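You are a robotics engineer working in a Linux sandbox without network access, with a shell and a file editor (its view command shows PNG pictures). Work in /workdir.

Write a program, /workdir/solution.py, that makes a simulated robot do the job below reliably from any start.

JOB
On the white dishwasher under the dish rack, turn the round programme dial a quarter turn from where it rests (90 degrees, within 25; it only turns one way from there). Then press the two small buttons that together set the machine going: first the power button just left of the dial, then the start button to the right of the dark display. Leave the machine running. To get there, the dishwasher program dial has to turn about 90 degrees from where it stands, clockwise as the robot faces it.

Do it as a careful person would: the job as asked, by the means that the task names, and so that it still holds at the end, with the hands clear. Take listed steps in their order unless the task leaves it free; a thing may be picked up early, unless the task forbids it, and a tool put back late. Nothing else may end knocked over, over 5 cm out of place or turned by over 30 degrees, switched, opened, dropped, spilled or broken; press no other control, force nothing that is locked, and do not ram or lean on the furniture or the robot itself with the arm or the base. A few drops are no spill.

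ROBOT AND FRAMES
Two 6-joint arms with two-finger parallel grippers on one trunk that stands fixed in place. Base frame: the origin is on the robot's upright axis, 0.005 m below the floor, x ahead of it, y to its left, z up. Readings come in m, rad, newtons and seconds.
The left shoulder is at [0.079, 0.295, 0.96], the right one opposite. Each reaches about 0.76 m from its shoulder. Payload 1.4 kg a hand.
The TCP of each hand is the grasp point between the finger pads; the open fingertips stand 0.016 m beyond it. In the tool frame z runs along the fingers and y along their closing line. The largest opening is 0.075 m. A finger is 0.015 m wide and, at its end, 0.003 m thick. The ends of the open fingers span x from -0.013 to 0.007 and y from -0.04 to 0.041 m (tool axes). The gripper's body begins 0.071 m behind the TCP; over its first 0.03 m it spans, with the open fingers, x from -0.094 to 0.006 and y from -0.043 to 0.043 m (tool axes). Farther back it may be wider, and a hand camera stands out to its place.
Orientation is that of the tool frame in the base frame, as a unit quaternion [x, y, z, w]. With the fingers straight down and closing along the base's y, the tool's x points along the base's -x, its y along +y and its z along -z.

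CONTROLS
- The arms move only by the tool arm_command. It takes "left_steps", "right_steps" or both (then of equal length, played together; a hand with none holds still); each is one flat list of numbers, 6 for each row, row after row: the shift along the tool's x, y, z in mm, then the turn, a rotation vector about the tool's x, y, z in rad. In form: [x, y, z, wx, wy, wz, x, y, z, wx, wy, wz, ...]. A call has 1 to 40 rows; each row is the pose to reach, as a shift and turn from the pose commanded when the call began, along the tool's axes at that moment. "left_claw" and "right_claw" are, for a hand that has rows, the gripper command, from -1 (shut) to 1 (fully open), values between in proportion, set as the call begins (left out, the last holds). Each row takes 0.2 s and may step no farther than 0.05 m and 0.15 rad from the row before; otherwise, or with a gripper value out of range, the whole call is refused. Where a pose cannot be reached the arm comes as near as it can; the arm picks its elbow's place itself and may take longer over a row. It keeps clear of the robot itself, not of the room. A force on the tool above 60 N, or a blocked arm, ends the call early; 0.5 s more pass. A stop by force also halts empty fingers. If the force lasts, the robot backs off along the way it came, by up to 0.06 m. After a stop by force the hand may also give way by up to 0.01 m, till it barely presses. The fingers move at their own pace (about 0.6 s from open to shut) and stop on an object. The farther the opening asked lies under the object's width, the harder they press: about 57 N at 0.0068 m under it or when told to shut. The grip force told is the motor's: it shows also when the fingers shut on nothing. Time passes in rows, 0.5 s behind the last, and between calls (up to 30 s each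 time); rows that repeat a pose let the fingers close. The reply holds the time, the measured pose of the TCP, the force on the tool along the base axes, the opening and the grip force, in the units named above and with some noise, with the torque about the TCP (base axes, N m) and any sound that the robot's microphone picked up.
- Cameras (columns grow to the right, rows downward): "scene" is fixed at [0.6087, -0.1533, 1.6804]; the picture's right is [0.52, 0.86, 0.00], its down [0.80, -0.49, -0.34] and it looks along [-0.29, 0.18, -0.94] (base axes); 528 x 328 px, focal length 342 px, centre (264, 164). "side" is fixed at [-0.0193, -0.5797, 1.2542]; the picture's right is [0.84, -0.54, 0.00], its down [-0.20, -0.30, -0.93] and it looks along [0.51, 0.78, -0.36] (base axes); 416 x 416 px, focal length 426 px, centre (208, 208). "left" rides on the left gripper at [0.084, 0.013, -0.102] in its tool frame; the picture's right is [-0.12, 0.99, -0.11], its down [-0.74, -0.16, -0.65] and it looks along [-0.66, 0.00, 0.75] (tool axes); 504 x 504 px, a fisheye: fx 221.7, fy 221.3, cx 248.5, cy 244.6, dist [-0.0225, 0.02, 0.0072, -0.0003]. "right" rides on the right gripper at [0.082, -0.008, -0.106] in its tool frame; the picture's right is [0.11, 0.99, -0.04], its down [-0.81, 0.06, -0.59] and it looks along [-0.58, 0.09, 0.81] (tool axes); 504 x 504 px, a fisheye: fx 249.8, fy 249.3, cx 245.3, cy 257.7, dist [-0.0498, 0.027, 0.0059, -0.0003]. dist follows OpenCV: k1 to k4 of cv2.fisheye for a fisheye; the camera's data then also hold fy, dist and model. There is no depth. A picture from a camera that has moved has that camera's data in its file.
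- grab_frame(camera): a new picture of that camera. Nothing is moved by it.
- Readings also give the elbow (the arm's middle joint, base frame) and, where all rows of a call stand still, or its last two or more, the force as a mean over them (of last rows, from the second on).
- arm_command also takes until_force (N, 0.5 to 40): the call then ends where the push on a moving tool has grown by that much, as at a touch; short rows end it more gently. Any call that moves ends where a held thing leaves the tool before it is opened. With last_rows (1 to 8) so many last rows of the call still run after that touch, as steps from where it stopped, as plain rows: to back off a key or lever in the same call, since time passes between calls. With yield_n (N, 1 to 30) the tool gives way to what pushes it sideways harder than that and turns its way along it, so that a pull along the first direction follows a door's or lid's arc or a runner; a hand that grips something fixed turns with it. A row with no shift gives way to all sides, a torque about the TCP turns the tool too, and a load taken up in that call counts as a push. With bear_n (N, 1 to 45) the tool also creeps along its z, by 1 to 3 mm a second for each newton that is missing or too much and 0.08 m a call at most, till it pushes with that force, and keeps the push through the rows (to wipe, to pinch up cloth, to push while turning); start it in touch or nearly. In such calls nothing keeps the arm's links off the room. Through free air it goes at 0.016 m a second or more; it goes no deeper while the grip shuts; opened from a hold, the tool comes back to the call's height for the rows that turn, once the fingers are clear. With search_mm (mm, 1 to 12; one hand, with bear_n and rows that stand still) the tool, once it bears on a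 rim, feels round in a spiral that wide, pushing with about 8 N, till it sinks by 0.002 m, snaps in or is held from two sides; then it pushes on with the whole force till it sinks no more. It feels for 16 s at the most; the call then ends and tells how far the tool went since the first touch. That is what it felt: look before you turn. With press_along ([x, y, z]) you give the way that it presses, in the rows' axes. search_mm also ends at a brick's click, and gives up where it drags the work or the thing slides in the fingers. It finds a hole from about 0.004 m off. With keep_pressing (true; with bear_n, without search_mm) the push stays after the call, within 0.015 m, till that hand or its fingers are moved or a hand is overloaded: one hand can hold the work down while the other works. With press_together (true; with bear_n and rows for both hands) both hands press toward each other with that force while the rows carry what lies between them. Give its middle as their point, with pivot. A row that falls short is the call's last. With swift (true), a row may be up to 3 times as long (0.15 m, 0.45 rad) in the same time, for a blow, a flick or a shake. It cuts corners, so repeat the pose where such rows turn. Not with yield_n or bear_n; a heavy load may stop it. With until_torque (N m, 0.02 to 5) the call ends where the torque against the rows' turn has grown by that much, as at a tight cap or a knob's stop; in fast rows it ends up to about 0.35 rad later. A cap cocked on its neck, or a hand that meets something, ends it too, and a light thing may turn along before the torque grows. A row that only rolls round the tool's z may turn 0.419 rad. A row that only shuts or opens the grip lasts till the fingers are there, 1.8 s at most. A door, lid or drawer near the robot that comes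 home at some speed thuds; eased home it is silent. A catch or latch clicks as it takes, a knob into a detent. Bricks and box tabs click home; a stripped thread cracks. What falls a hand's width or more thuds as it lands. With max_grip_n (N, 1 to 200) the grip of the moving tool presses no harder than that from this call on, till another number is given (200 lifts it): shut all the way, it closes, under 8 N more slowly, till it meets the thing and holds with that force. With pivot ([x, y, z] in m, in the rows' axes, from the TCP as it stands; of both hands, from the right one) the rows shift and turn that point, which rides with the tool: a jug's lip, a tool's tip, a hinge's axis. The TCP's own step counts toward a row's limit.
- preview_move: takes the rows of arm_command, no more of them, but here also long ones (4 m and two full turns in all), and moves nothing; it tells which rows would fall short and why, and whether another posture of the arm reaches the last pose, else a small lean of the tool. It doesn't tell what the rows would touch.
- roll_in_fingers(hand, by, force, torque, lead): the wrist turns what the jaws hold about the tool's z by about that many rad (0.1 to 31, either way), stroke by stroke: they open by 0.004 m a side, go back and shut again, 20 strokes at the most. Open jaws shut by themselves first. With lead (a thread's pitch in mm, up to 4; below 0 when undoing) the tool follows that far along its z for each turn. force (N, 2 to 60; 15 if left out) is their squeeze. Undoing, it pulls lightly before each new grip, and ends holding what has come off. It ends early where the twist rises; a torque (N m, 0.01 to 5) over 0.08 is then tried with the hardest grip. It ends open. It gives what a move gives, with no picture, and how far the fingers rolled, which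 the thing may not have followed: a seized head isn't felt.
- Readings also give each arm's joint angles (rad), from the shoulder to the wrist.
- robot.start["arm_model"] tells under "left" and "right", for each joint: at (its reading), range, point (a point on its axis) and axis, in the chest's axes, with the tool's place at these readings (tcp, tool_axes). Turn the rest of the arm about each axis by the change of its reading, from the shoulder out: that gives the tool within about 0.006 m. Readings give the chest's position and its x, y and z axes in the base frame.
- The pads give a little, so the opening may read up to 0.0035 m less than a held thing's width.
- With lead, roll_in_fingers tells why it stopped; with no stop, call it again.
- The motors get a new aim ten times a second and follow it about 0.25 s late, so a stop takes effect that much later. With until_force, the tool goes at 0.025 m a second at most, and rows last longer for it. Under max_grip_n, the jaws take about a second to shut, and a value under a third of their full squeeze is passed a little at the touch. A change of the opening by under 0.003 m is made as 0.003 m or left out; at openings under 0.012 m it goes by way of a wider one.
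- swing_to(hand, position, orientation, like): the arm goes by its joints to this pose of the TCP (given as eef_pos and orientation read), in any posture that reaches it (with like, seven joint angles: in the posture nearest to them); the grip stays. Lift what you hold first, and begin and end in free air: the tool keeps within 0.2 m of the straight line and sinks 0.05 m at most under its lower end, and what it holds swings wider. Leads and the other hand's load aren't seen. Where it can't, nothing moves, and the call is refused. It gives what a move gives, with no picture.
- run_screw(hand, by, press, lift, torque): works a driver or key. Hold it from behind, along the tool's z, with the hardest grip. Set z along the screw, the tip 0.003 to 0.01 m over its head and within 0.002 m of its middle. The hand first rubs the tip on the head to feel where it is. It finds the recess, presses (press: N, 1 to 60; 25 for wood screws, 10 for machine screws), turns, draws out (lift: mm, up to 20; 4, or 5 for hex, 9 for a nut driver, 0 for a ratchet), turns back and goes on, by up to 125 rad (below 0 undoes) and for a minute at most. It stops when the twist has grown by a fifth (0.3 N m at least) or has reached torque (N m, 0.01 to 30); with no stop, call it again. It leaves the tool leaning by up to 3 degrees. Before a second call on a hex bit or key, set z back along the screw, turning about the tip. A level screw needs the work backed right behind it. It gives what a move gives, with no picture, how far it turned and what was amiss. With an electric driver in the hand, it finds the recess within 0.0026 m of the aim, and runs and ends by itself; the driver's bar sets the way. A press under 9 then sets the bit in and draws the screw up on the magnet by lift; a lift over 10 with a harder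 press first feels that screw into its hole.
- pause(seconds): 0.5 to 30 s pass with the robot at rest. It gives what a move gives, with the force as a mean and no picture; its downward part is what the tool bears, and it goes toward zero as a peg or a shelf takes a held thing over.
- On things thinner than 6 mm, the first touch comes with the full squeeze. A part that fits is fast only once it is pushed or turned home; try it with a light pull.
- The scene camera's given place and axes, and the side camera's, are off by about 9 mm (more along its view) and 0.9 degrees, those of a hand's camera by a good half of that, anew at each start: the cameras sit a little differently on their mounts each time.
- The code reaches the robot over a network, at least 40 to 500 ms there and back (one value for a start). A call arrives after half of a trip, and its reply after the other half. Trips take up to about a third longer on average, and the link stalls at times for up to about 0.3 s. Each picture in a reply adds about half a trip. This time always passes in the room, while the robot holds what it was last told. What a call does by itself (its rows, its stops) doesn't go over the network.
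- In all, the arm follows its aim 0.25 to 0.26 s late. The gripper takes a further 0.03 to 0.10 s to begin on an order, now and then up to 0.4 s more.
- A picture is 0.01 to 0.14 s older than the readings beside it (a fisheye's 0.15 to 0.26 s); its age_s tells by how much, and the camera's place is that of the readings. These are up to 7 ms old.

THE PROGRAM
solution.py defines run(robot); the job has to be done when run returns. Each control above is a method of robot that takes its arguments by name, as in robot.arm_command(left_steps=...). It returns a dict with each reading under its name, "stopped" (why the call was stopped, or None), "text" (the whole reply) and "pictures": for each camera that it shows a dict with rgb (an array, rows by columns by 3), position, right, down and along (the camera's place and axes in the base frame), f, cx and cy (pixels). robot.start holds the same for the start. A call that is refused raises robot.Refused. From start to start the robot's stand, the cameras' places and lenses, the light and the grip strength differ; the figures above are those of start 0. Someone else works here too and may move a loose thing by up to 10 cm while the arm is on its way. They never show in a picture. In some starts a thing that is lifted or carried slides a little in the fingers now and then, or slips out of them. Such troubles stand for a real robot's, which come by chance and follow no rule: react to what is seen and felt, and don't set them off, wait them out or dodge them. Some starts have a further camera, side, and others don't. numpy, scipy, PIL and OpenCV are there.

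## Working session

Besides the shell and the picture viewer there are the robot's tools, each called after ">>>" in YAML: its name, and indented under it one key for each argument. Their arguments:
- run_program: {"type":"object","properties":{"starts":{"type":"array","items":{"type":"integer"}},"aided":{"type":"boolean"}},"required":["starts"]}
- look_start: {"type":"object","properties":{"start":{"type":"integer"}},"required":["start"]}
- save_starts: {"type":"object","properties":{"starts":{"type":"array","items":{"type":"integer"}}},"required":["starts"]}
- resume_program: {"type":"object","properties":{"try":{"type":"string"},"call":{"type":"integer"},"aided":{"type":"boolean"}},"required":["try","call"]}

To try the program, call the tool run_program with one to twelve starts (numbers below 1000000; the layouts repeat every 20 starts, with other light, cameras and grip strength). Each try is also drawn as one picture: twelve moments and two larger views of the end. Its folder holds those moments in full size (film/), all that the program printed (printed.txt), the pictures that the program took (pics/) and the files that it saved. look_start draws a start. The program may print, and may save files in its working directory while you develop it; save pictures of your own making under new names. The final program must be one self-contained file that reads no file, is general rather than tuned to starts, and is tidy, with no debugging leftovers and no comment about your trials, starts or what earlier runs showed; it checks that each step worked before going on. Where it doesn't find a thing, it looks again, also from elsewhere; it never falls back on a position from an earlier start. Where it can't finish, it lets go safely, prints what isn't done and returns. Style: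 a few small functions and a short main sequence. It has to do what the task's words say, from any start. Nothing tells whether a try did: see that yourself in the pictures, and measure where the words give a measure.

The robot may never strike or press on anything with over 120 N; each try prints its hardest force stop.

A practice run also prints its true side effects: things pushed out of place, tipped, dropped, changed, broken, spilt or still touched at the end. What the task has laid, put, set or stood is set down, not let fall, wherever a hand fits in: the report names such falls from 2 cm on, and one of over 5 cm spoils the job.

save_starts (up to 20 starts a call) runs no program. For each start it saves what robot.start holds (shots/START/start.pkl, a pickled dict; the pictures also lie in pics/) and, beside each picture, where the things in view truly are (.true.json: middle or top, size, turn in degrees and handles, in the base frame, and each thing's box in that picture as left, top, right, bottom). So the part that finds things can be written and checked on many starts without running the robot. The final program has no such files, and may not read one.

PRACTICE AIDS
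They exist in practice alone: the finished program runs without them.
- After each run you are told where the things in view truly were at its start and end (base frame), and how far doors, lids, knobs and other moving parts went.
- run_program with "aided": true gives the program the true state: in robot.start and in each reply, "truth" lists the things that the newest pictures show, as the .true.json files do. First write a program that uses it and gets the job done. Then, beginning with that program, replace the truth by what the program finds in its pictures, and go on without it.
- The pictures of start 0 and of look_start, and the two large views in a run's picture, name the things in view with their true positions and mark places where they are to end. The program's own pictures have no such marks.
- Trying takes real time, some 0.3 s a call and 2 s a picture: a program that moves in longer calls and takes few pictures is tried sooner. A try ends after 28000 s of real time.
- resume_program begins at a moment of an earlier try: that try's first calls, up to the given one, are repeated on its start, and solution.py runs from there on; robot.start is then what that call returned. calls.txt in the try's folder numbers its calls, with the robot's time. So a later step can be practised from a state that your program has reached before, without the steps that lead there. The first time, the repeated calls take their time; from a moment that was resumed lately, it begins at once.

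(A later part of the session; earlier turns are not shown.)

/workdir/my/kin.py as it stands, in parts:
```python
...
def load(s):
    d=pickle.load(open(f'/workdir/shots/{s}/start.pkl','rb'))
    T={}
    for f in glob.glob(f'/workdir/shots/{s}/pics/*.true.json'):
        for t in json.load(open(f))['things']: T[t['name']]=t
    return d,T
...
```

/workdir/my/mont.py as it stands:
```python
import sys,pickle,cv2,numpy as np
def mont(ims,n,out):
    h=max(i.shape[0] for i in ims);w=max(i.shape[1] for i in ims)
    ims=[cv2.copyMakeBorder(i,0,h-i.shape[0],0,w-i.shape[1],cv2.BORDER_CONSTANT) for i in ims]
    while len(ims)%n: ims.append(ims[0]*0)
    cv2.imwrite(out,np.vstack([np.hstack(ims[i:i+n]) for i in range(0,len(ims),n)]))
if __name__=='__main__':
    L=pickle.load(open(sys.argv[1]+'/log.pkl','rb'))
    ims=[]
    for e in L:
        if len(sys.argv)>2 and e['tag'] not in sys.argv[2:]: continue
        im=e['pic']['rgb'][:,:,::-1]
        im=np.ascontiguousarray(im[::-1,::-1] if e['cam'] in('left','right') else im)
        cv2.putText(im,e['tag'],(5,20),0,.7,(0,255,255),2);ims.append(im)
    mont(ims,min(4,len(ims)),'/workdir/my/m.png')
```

```bash
cd /workdir/my && python3 -c "
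from mont import *
ims=[]
for s,tags in ((1,'D Safter end0 end1'),(2,'D Safter end0 end1'),(5,'D Safter end0 end1'),(3,'Pclick Sclick'),(7,'Pclick Sclick'),(11,'Pclick Sclick end0 grip')):
    L={e['tag']:e for e in pickle.load(open(f'../runs/006_start{s}/log.pkl','rb'))}
    for t in tags.split():
        im=np.ascontiguousarray(L[t]['pic']['rgb'][::-1,::-1,::-1][140:380,20:420]);cv2.putText(im,f'{s} {t}',(5,20),0,.7,(0,255,255),2);ims.append(im)
mont(ims,4,'m.png')
"; grep -h "out of reach" ../runs/006_start*/printed.txt | sed 's/F \[.*can//' | cut -c1-200; grep -h '^P-\|^P0' ../runs/006_start7/printed.txt | cut -c1-110
```

```text
out t 28.9 at [ -3.   -7.5 -53.1] err [ -2.7 -11.   17.2] [ 0.9  0.8 -0.1] ': 'row 2 (row 2: joint 4 at its end (1 is at the shoulder); short by 0.018 m and 0.0 rad)'}
out t 25.1 at [ -2.6  -4.6 -29.9] err [-2.  -8.2 40.1] [-0.2  0.5 -0.1] ': 'row 1 (row 1: joint 4 at its end (1 is at the shoulder); short by 0.017 m and 0.0 rad)'}
P0 t 50.4 at [-62.2  -3.6 -20.3] err [-1.7  8.3  1. ] [-0.  -0.7  0.2] F [ 1.6  3.8 -8.6] T [ 0.07 -0.03  0.01
P-3 t 51.6 at [-62.3  -4.2 -18.1] err [-1.5  8.5  0.8] [ 0.2 -0.8  0.2] F [ 1.   3.6 -9.5] T [0.07 0.   0.01] 
P-6 t 52.7 at [-62.4  -4.4 -17.4] err [-1.4  9.  -1.6] [ 0.1 -0.5  0.1] F [  4.    8.2 -20.2] T [-0.04  0.   -
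P-9 t 54.0 at [-62.5  -4.7 -17. ] err [-1.4  9.9 -6.5] [ 1.8  0.8 -0.3] F [  3.6  12.8 -35.2] T [-0.02  0.01 -
P-12 t 55.4 at [-60.3  -5.1 -17.6] err [  0.9  11.  -15. ] [ 3.3  3.1 -1.1] F [-1.1  1.5 -1. ] T [-0.13 -0.04 
```

View /workdir/my/m.png

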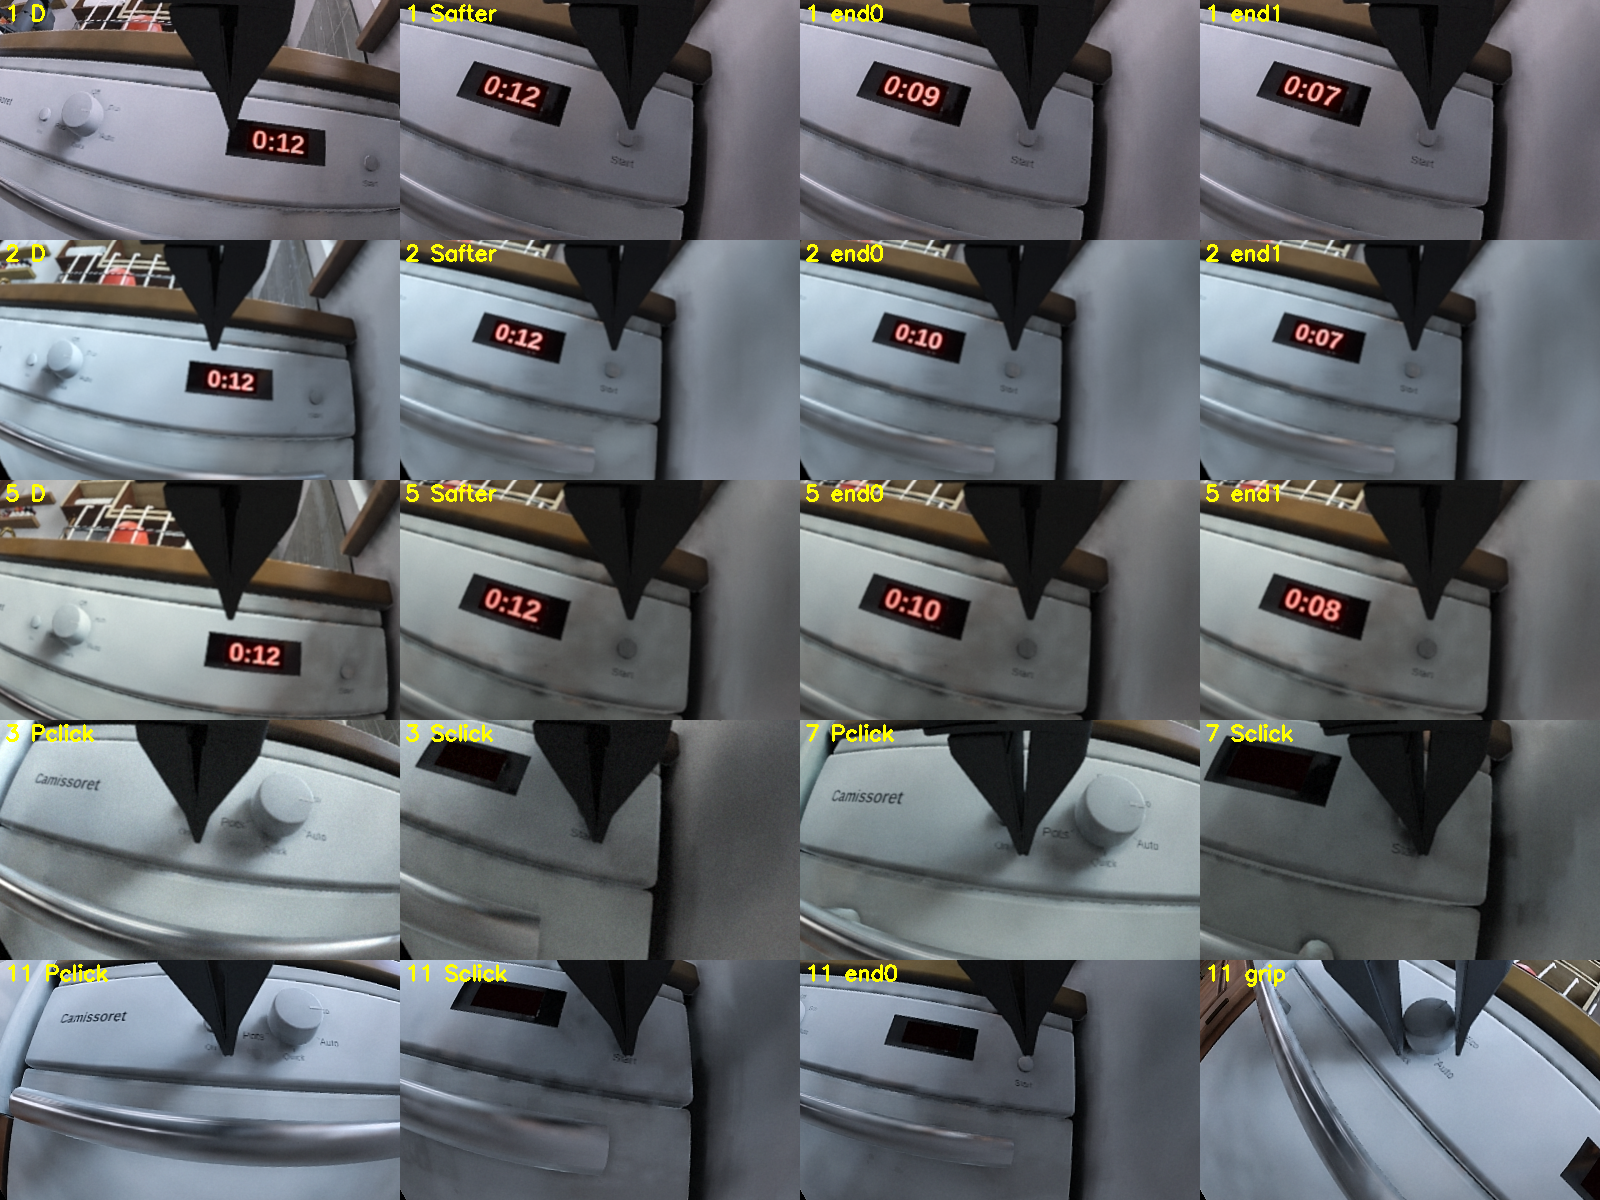

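```bash
cd /workdir/my && cat > v0.py <<'E'
from kin import *
from mont import *
def proj(p,X):
    c=(X-p['position'])@np.array([p['right'],p['down'],p['along']]).T
    r=np.hypot(c[...,0],c[...,1])+1e-12;t=np.arctan2(r,c[...,2]);k=p['dist']
    d=t*(1+k[0]*t**2+k[1]*t**4+k[2]*t**6+k[3]*t**8)/r
    return np.stack([p['cx']+p['f']*d*c[...,0],p['cy']+p['fy']*d*c[...,1]],-1)
def tr(s):
    d,T=load(s%20);D=T['dishwasher program dial'];n=np.array(D['axis']);n/=np.linalg.norm(n)
    return np.array(D['pivot']),np.array([[n[1],-n[0],0],[0,0,1],-n]).T
E
python3 -c "
from v0 import *
L={e['tag']:e for e in pickle.load(open('../runs/006_start1/log.pkl','rb'))}
pv,B=tr(1);s=.366/.34
x,y=np.meshgrid(np.arange(-.30,.40,.0004),np.arange(.13,-.12,-.0004))
ims=[]
for t in ('obs','near','D'):
    p=L[t]['pic'];uv=proj(p,pv+s*np.stack([x,y,0*x],-1)@B.T).astype(np.float32)
    im=cv2.remap(p['rgb'][:,:,::-1],uv[...,0],uv[...,1],cv2.INTER_CUBIC)
    for gx in np.arange(-.3,.4,.05):
        for gy in (-.1,-.05,0,.05,.1): cv2.drawMarker(im,(int(round((gx+.3)/.0004)),int(round((.13-gy)/.0004))),(0,255,0),0,7)
    ims.append(im)
mont(ims,1,'m.png')
"
```

```text
(no output)
```

View /workdir/my/m.png

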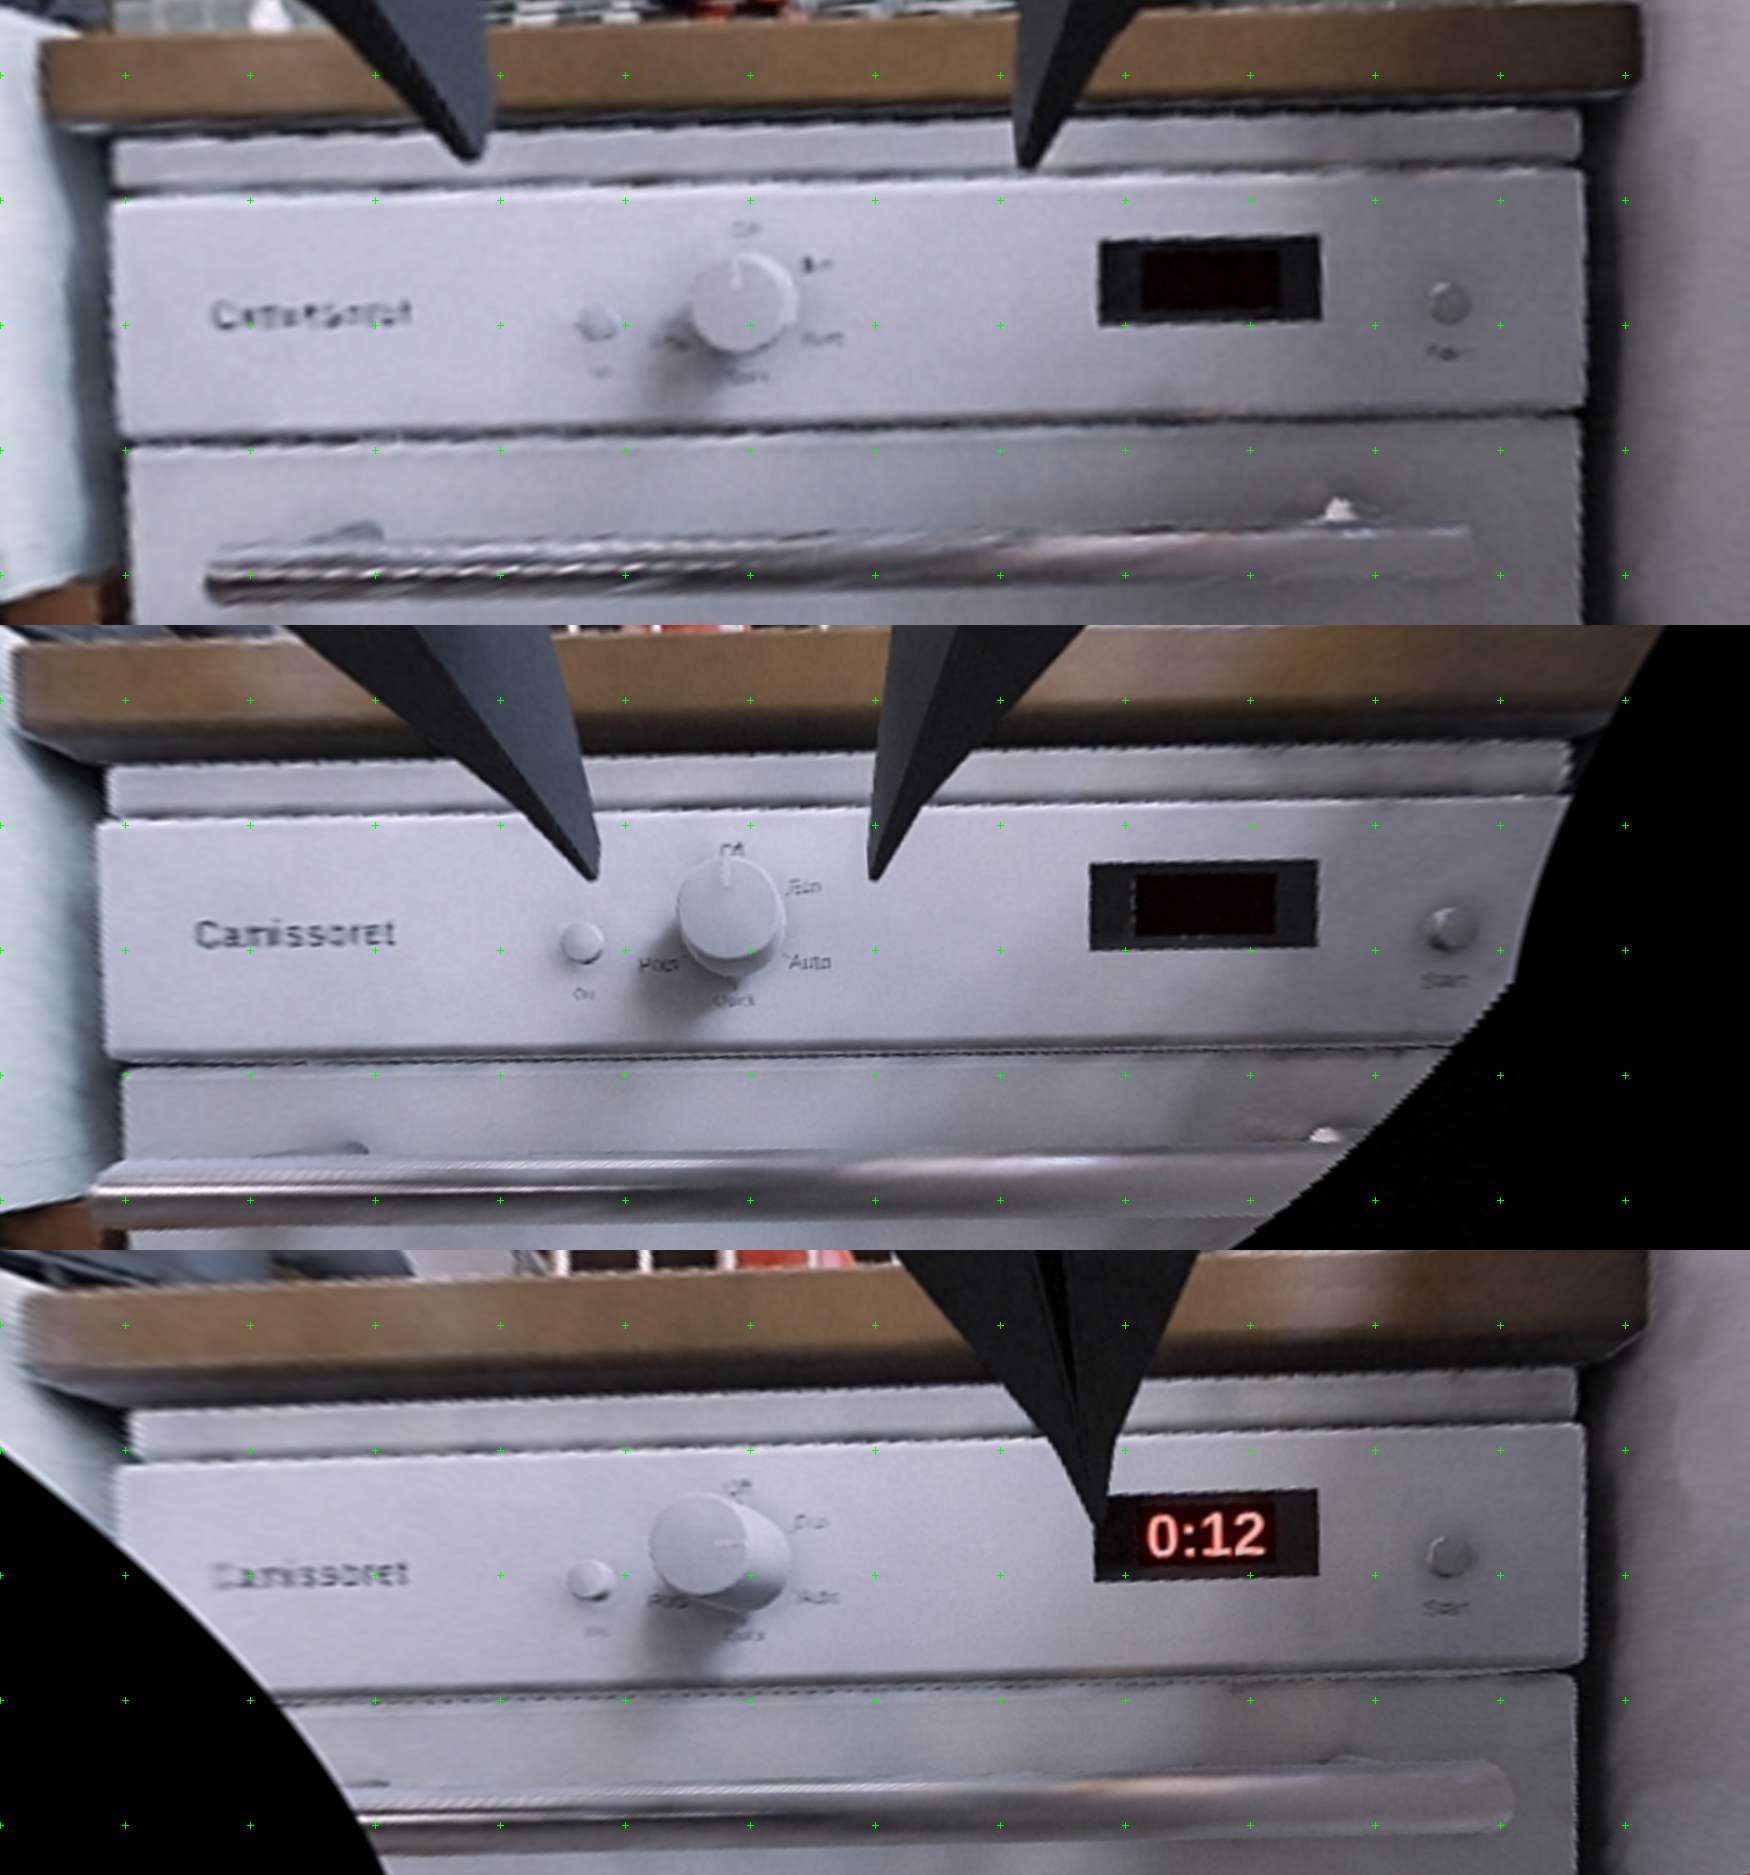

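```bash
cd /workdir/my && python3 -c "
from v0 import *
ims=[]
y,z=np.meshgrid(np.arange(-.085,.085,.0004),np.arange(.035,-.07,-.0004))
for s in (1,2,3,5,7,11):
  L={e['tag']:e for e in pickle.load(open(f'../runs/006_start{s}/log.pkl','rb'))}
  for t in ('near','P0'):
    p=L[t]['pic'];r=L[t]['read'];R=Rot.from_quat(r['right_orientation']).as_matrix()
    print(s,R.T@(p['position']-r['right_eef_pos']),r['right_gripper_width'])
    uv=proj(p,r['right_eef_pos']+np.stack([0*y+.006,y,z],-1)@R.T).astype(np.float32)
    im=cv2.remap(p['rgb'][:,:,::-1],uv[...,0],uv[...,1],cv2.INTER_CUBIC)
    for gx in (-.0375,0,.0375):
        for gy in (.016,0,-.02,-.04): cv2.drawMarker(im,(int(round((gx+.085)/.0004)),int(round((.035-gy)/.0004))),(0,255,0),0,7)
    ims.append(im)
mont(ims,4,'m.png')
"
```

```text
1 [ 0.089 -0.013 -0.105] 0.0749
1 [ 0.089 -0.013 -0.105] 0.0
2 [ 0.086 -0.011 -0.101] 0.075
2 [ 0.086 -0.011 -0.101] 0.0
3 [ 0.082 -0.01  -0.106] 0.075
3 [ 0.082 -0.01  -0.107] 0.0
5 [ 0.084 -0.012 -0.101] 0.075
5 [ 0.083 -0.013 -0.101] 0.0
7 [ 0.08  -0.005 -0.101] 0.0749
7 [ 0.08  -0.005 -0.102] 0.0
11 [ 0.087 -0.012 -0.104] 0.0751
11 [ 0.088 -0.012 -0.104] 0.0
```

View /workdir/my/m.png

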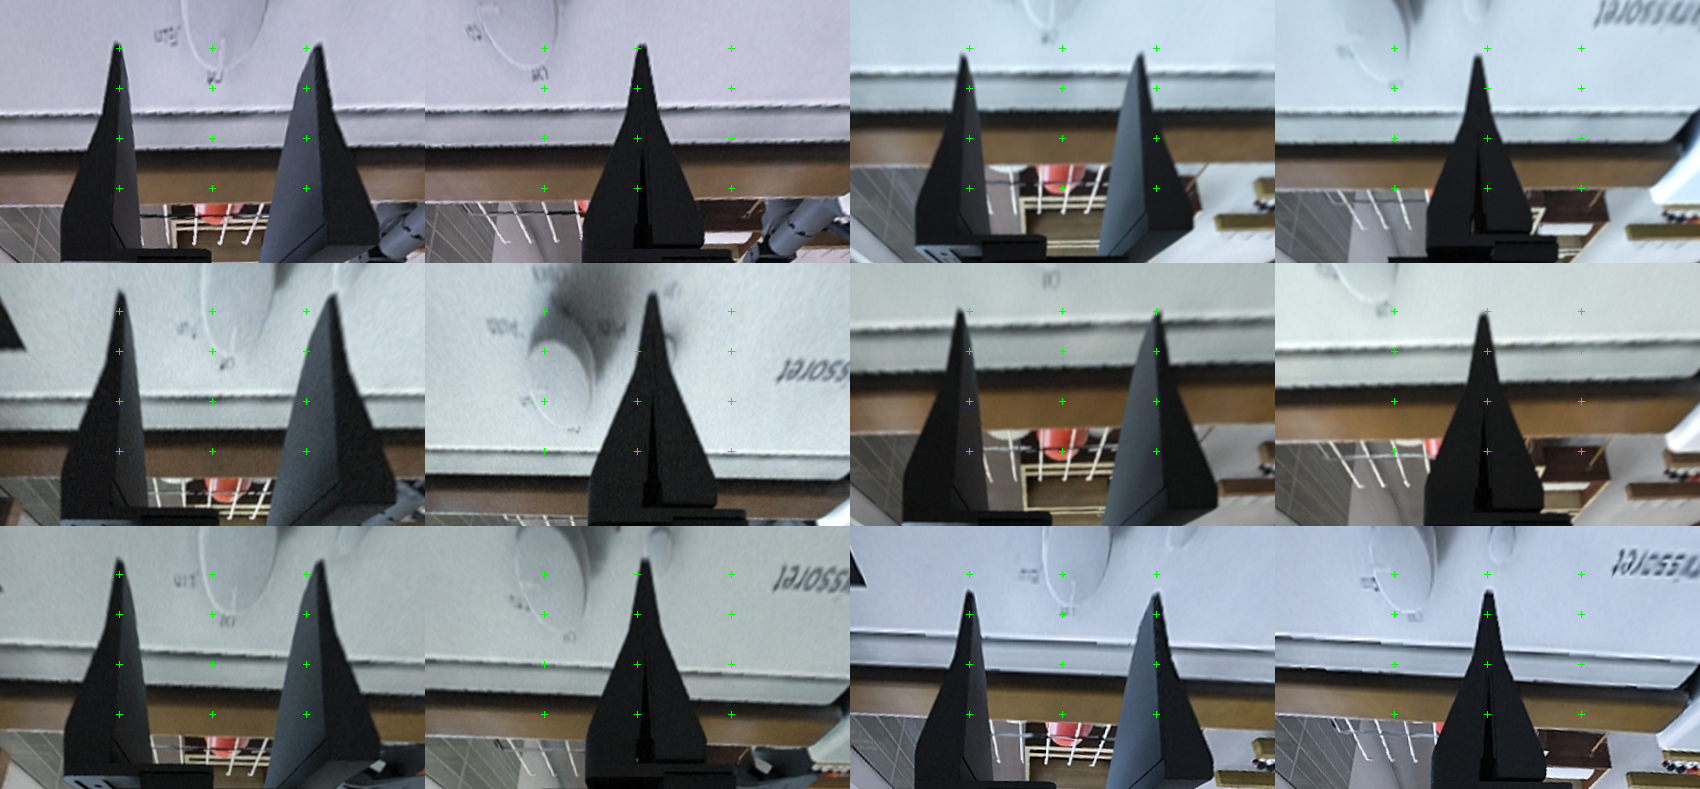

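```bash
cd /workdir/my && cat > per.py <<'E'
from collections import namedtuple

import cv2
import numpy as np
from scipy import ndimage
from scipy.spatial.transform import Rotation

X, Y, Z = np.eye(3)

# The machine's front in its own frame: origin at the foot of the dial, x right, y up, z toward the robot.
Control = namedtuple("Control", "face radius")
CONTROLS = {
    "dial": Control(np.array([0.0, 0.0, 0.0225]), 0.0180),
    "power button": Control(np.array([-0.060, -0.006, 0.0045]), 0.008),
    "start button": Control(np.array([0.280, -0.006, 0.0045]), 0.008),
}
DISPLAY = np.array([0.185, 0.004, 0.001])
DISPLAY_HALF = np.array([0.044, 0.017, 0.0])
Edge = namedtuple("Edge", "middle normal length kind")
def edges(top=(.048,0),bot=(-.048,0),left=(-.255,0),right=(.334,0),dl=(-.255,-.005),dr=(.334,-.005),D=DISPLAY,H=DISPLAY_HALF): return (
    [Edge(D + H * n, -n, 0.024, "step") for n in (X, -X)]
    + [Edge(D + H * n + x * X, -n, 0.03, "step") for n in (Y, -Y) for x in (-0.025, 0.025)]
    + [Edge(np.array([x, y, z]), Y, 0.04, "seam")
       for x in np.linspace(-0.225, 0.305, 12) for y, z in (top,bot)]
    + [Edge(np.array([x, y, z]), n, 0.03, "step") for (x,z), n in ((left, -X), (right, X)) for y in (-0.022, 0.022)]
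    + [Edge(np.array([x, y, z]), n, 0.04, "step") for (x,z), n in ((dl, -X), (dr, X)) for y in (-0.14, -0.20,-.26)]
)
EDGES=edges()
TIP_CORNER = np.array([0.006, 0.0, 0.016])
TIP_HALF_THICKNESS = 0.001

def unit(v):
    return v / np.linalg.norm(v, axis=-1, keepdims=True)

def rotation(vector):
    return Rotation.from_rotvec(vector).as_matrix()

def grid(first, second):
    """All sums of a point of the first list and a point of the second."""
    return first[:, None] + second[None]

def line(direction, start, stop, step):
    return np.arange(start, stop + step / 2, step)[:, None] * direction

class Frame(namedtuple("Frame", "origin axes scale", defaults=[1.0])):
    def at(self, points):
        return self.origin + self.scale * points @ self.axes.T

    def local(self, points):
        return (points - self.origin) @ self.axes / self.scale

class View:
    def __init__(self, picture, tool, opening, mount_error):
        self.picture, self.tool, self.opening = picture, tool, opening
        self.eye = picture["position"] + tool.axes @ mount_error
        self.axes = np.array([picture[k] for k in ("right", "down", "along")]).T
        rgb = picture["rgb"].astype(np.float32)
        self.grey = rgb.mean(axis=2)
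        self.red = rgb[..., 0]

    def sample(self, points, image=None):
        p = self.picture
        x, y, z = np.moveaxis((points - self.eye) @ self.axes, -1, 0)
        radius = np.hypot(x, y) + 1e-12
        angle = np.arctan2(radius, z)
        spread = angle * np.polyval([*p["dist"][::-1], 1], angle ** 2) / radius
        pixels = [p["cy"] + p["fy"] * spread * y, p["cx"] + p["f"] * spread * x]
        values = ndimage.map_coordinates(self.grey if image is None else image, pixels, order=1, cval=np.nan)
        return np.where(angle < 1.04, values, np.nan)

    def hidden(self, points):
        eye = self.tool.local(self.eye)
        ray = self.tool.local(points) - eye
        reach = (TIP_CORNER[0] - eye[0]) / np.minimum(ray[..., 0], -1e-6)
        aside = np.abs(eye[1] + reach * ray[..., 1]) - self.opening / 2
        back = TIP_CORNER[2] - eye[2] - reach * ray[..., 2]
        return (back > 0.07) | ((back > -0.005) & (np.abs(aside) < 0.005 + 0.4 * back))

    def shade(self, points):
        return np.where(self.hidden(points), np.nan, np.log(self.sample(points) + 20))

def mount_error(views):
    view = views[-1]
    brightest = np.max([v.grey for v in views], axis=0)
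    rows, sides = [], []
    for side in (-1, 1):
        corner = TIP_CORNER + side * (view.opening / 2 + TIP_HALF_THICKNESS) * Y
        points = corner + grid(line(Z, -0.025, 0.02, 0.0002), line(Y, -0.022, 0.022, 0.0002))
        patch = view.sample(view.tool.at(points), brightest)
        labels, _ = ndimage.label(patch < (np.percentile(patch[:25], 5) + np.median(patch)) / 2)
        finger = labels == np.argmax(np.bincount(labels[0], minlength=2)[1:]) + 1
        end = np.flatnonzero(finger.any(axis=1))[-1]
        seen = points[end - 5:end + 1][finger[end - 5:end + 1]].mean(axis=0)
        seen[2] = points[end, 0, 2]
        ray = unit(seen - view.tool.local(view.eye))
        across = np.eye(3) - np.outer(ray, ray)
        rows.append(across)
        sides.append(across @ (corner - view.tool.local(view.picture["position"])))
    return np.linalg.lstsq(np.vstack(rows), np.concatenate(sides), rcond=None)[0]

def pixel_size(view, panel, point, direction):
    ray = point - panel.local(view.eye)
    return ray @ ray / np.linalg.norm(np.cross(ray, direction)) / view.picture["f"]

def find_edge(view, panel, edge, window):
    pixel = pixel_size(view, panel, edge.middle, edge.normal)
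    if pixel>.004: return None
    blur = max(0.0012, 0.8 * pixel)
    offsets = np.arange(-window - 2 * blur, window + 2 * blur, blur / 6)
    along = line(np.cross(edge.normal, Z), -edge.length / 2, edge.length / 2, 0.002)
    strips = view.shade(panel.at(edge.middle + grid(along, offsets[:, None] * edge.normal)))
    clear = np.isfinite(strips).all(axis=1)
    if clear.mean() < 0.6:
        return None
    profile = strips[clear].mean(axis=0)
    if edge.kind == "seam":
        response = 36 * ndimage.gaussian_filter1d(profile, 6, order=2)
    else:
        response = -6 * ndimage.gaussian_filter1d(np.exp(profile-profile.max()), 6, order=1)
    best = np.argmax(response)
    if response[best] < 0.02 or abs(offsets[best]) > window:
        return None
    return offsets[best]

def find_control(view, panel, control, window, full=False):
    pixel = pixel_size(view, panel, control.face, X)
    if pixel > control.radius / 5:
        return None
    angles = np.linspace(0, 2 * np.pi, 36, endpoint=False)
    outward = np.c_[np.cos(angles), np.sin(angles), 0 * angles]
    shifts = grid(line(X, -window, window, 0.0005), line(Y, -window, window, 0.0005)).reshape(-1, 3)
    outer, inner = (view.shade(panel.at(control.face + grid(shifts, (control.radius + d) * outward)))
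                    for d in (1.2*pixel, -1.2*pixel))
    step = outer - inner
    clear = np.isfinite(step)
    if clear[len(shifts)//2].mean() < 0.7:
        return None
    step = ndimage.uniform_filter1d(np.nan_to_num(step), 5, axis=1, mode="wrap")
    score = np.sqrt(np.abs(step)).mean(axis=1)
    best = np.argmax(score)
    if full: return shifts[best],score[best],score[best]/np.median(score)
    if np.abs(shifts[best]).max() > 0.95 * window or score[best]<1.15*np.median(score):
        return None
    return shifts[best]

def measure(view,panel,window,rings=True):
    found = []
    for i,edge in enumerate(EDGES):
        offset = find_edge(view, panel, edge, window)
        if offset is not None:
            found.append((edge.middle, edge.normal, offset,i))
    for name,control in CONTROLS.items():
        shift = find_control(view, panel, control, min(window,.005)) if rings else None
        if shift is not None:
            found += [(control.face, n, shift @ n,name+'XY'[int(n[1])]) for n in (X, Y)]
    return found

def fit_step(view, panel, found, tolerance):
    points, normals, offsets = (np.array(c) for c in list(zip(*found))[:3])
    pixels = np.array([pixel_size(view, panel, p, n) for p, n in zip(points, normals)])
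    rays = points - panel.local(view.eye)
    gain = normals - np.outer((normals * rays).sum(axis=1) / rays[:, 2], Z)
    centre = points.mean(axis=0)
    jacobian = np.c_[gain, np.cross(points - centre, gain)] / pixels[:, None]
    errors = offsets / pixels
    damping = np.diag([1 / 0.01 ** 2] * 3 + [1 / 0.03 ** 2] * 3)
    weights = np.ones(len(errors))
    for _ in range(8):
        change = np.linalg.solve((jacobian.T * weights) @ jacobian + damping, jacobian.T @ (weights * errors))
        left = errors - jacobian @ change
        weights = 1 / (1 + (left / tolerance) ** 2)
    turn = rotation(change[3:])
    return Frame(panel.at(centre + change[:3] - turn @ centre), panel.axes @ turn, panel.scale), left

def fit_panel(view, panel, windows=(0.011, 0.011, 0.008, 0.005, 0.004,.004)):
    for window in windows:
        found = measure(view, panel, window, window<.009)
        if len(found) < 6:
            return panel, [], np.zeros(0)
        panel, left = fit_step(view, panel, found, 1.0)
    return panel, found, left
E
cat > ev.py <<'E'
import per,time,sys
from per import *
from v0 import *
def scale_of(s):
    return {0:.366,1:.3665,2:.3145,3:.326,4:.324,5:.326,6:.356,7:.356,8:.324,9:.352,10:.327,11:.313,12:.314,13:.366,14:.357,15:.350,16:.363,17:.353,18:.327,19:.325}[s%20]/.34
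def views(run,s):
    L=[e for e in pickle.load(open(f'/workdir/runs/{run}_start{s}/log.pkl','rb')) if e['cam']=='right']
    def mk(e,m): r=e['read'];return View(e['pic'],Frame(np.array(r['right_eef_pos']),Rot.from_quat(r['right_orientation']).as_matrix()),r['right_gripper_width'],m)
    m=mount_error([mk(e,np.zeros(3)) for e in L[:3]])
    return [(e['tag'],mk(e,m)) for e in L],m
RUNS=[('004',0),('004',4)]+[('006',s) for s in (1,2,3,5,7,11)]
if __name__=='__main__':
  out={}
  for run,s in RUNS:
    V,m=views(run,s);pv,B=tr(s);T=Frame(pv,B,scale_of(s));print(s,'mount',m*1000)
    best=-1
    for dx in (-.02,0,.02):
      for dy in (-.03,-.015,0,.015,.03):
        P,f,l=fit_panel(V[0][1],Frame(T.at(np.array([dx,dy,0])),B,T.scale))
        if (abs(l)<1).sum()>best: best=(abs(l)<1).sum();Pb=P
    P=Pb
    for t,v in V:
        if t[:3]=='end':continue
        P,f,l=fit_panel(v,P);out[run,s,t]=P
        tip=v.tool.at(.016*Z)
        if s in (3,7) and t in 'obs mid near roll grip turn2 check P0 P12 D S0 S12'.split():print('  ',t.ljust(7),len(l),(abs(l)<1).sum(),'tip true-read',((P.local(tip)-T.local(tip))*T.scale*1000).round(1),'cam',((P.local(v.eye)-T.local(v.eye))*T.scale*1000).round(1),'rot',np.degrees(Rot.from_matrix(P.axes.T@B).as_rotvec()).round(1))
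  pickle.dump(out,open('fits.pkl','wb'))
E
time python3 ev.py
```

```text
0 mount [ 1.475  2.454 -2.956]
4 mount [-2.406  0.355  4.189]
1 mount [-4.049 -1.279  4.477]
2 mount [ 6.903  3.901 -6.718]
3 mount [-7.248 -4.189  5.574]
   obs     34 31 tip true-read [ 11.  -25.7  -9.1] cam [  9.7 -18.8  -8.2] rot [-2.9 -0.5 -0.1]
   mid     19 18 tip true-read [ 11.3 -39.2   3.1] cam [  9.5 -32.4   4.5] rot [-2.9 -0.6 -0.9]
   near    16 14 tip true-read [ 11.9 -42.    2.6] cam [  9.  -38.    4.4] rot [-1.8 -1.  -0.8]
   roll    14 11 tip true-read [ -1.7 -56.7  20.7] cam [-18.5 -59.8  27.4] rot [-0.8 -6.5 -5. ]
   grip    6 5 tip true-read [ -1.5 -55.8  16.2] cam [-16.3 -58.3  22. ] rot [-0.9 -5.6 -4.7]
   turn2   0 0 tip true-read [ -1.8 -53.6  13.7] cam [-18.7 -49.2  11.7] rot [-0.9 -5.6 -4.7]
   check   6 6 tip true-read [ -4.5 -60.9   5.3] cam [-15.7 -61.9   5.7] rot [ 0.4 -4.4 -1.5]
   P0      13 11 tip true-read [  6.1 -64.9  15.4] cam [ -6.2 -60.7  17.7] rot [-1.9 -5.  -0.9]
   P12     9 9 tip true-read [ 47.1 -70.1  24.1] cam [ 46.4 -70.7  23.9] rot [ 0.4 -0.6  0.8]
   D       0 0 tip true-read [ 66.5 -70.7  29.5] cam [ 69.8 -74.3  28. ] rot [1.6 0.9 1.4]
   S0      0 0 tip true-read [ 66.5 -68.3  28. ] cam [ 69.9 -72.4  26.8] rot [1.6 0.9 1.4]
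   S12     0 0 tip true-read [ 66.4 -67.4  27.5] cam [ 69.8 -71.5  26.3] rot [1.6 0.9 1.4]
5 mount [-2.476  1.68   4.101]
7 mount [-3.439 -2.437  0.216]
   obs     38 34 tip true-read [  0.7 -17.3 -17.2] cam [ -2.8 -14.5 -17.1] rot [-1.2 -1.6  1.3]
   mid     29 21 tip true-read [ 12.  -20.5 -27.7] cam [  2.  -19.3 -27.3] rot [-0.5 -4.7  2.3]
   near    18 14 tip true-read [ 25.2 -15.4 -42.2] cam [  9.1 -19.  -43.6] rot [ 1.6 -7.8  1.6]
   roll    7 5 tip true-read [ 23.4 -20.3 -44.1] cam [  3.5 -19.2 -36. ] rot [  1.1 -10.2   4. ]
   grip    0 0 tip true-read [ 29.4 -19.4 -43.4] cam [  9.6 -18.3 -35.3] rot [  1.1 -10.2   4. ]
   turn2   0 0 tip true-read [ 29.3 -21.1 -47.7] cam [ 12.7 -26.  -55.7] rot [  1.1 -10.2   4. ]
   check   19 14 tip true-read [ 17.  -14.9 -34.4] cam [ -1.7 -11.8 -33.5] rot [-1.4 -8.5  0.9]
   P0      27 20 tip true-read [ 13.5 -16.6 -21.9] cam [  4.4 -11.9 -19.8] rot [-2.  -4.6  1.7]
   P12     16 12 tip true-read [ 20.7 -14.8 -18.5] cam [ 14.9 -15.2 -18.4] rot [ 0.2 -3.2  1.7]
   D       27 22 tip true-read [ 29.8 -28.4 -17.5] cam [ 32.3 -49.2 -26.2] rot [9.2 0.6 1.1]
   S0      16 13 tip true-read [ 25.8 -24.3 -14. ] cam [ 34.8 -40.6 -20.2] rot [7.3 3.3 1.9]
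   S12     8 8 tip true-read [ 22.5 -10.6 -12. ] cam [ 27.3 -19.1 -14.9] rot [3.8 1.8 0.9]
11 mount [ 2.151 -0.499  4.425]
real	0m26.340s
user	0m26.201s
sys	0m0.264s
```

```bash
cd /workdir/my && cat >> v0.py <<'E'
def draw(v,P,found=(),tag='',res=.0007,box=(-.29,.37,-.08,.09)):
    x,y=np.meshgrid(np.arange(box[0],box[1],res),np.arange(box[3],box[2],-res))
    pts=P.at(np.stack([x,y,0*x],-1))
    im=np.nan_to_num(v.sample(pts));im=np.dstack([im,im,im]);im[v.hidden(pts),0]+=60;im=np.clip(im,0,255).astype(np.uint8)
    e=P.local(v.eye)
    def px(p):
        p=e+(p-e)*e[2]/(e[2]-p[2]);return int(round((p[0]-box[0])/res)),int(round((box[3]-p[1])/res))
    for f in found:
        cv2.circle(im,px(f[0]),2,(0,255,0),-1);cv2.line(im,px(f[0]),px(f[0]+f[1]*f[2]),(0,0,255),1)
    cv2.putText(im,tag,(5,20),0,.7,(0,255,255),2)
    return im
E
python3 -c "
from ev import *
F=pickle.load(open('fits.pkl','rb'));ims=[]
for s in (3,7):
  V,m=views('006',s)
  for t,v in V[:4]:
    P=F['006',s,t];ims.append(draw(v,P,measure(v,P,.008),t))
mont(ims,2,'m.png')
"
```

```text
(no output)
```

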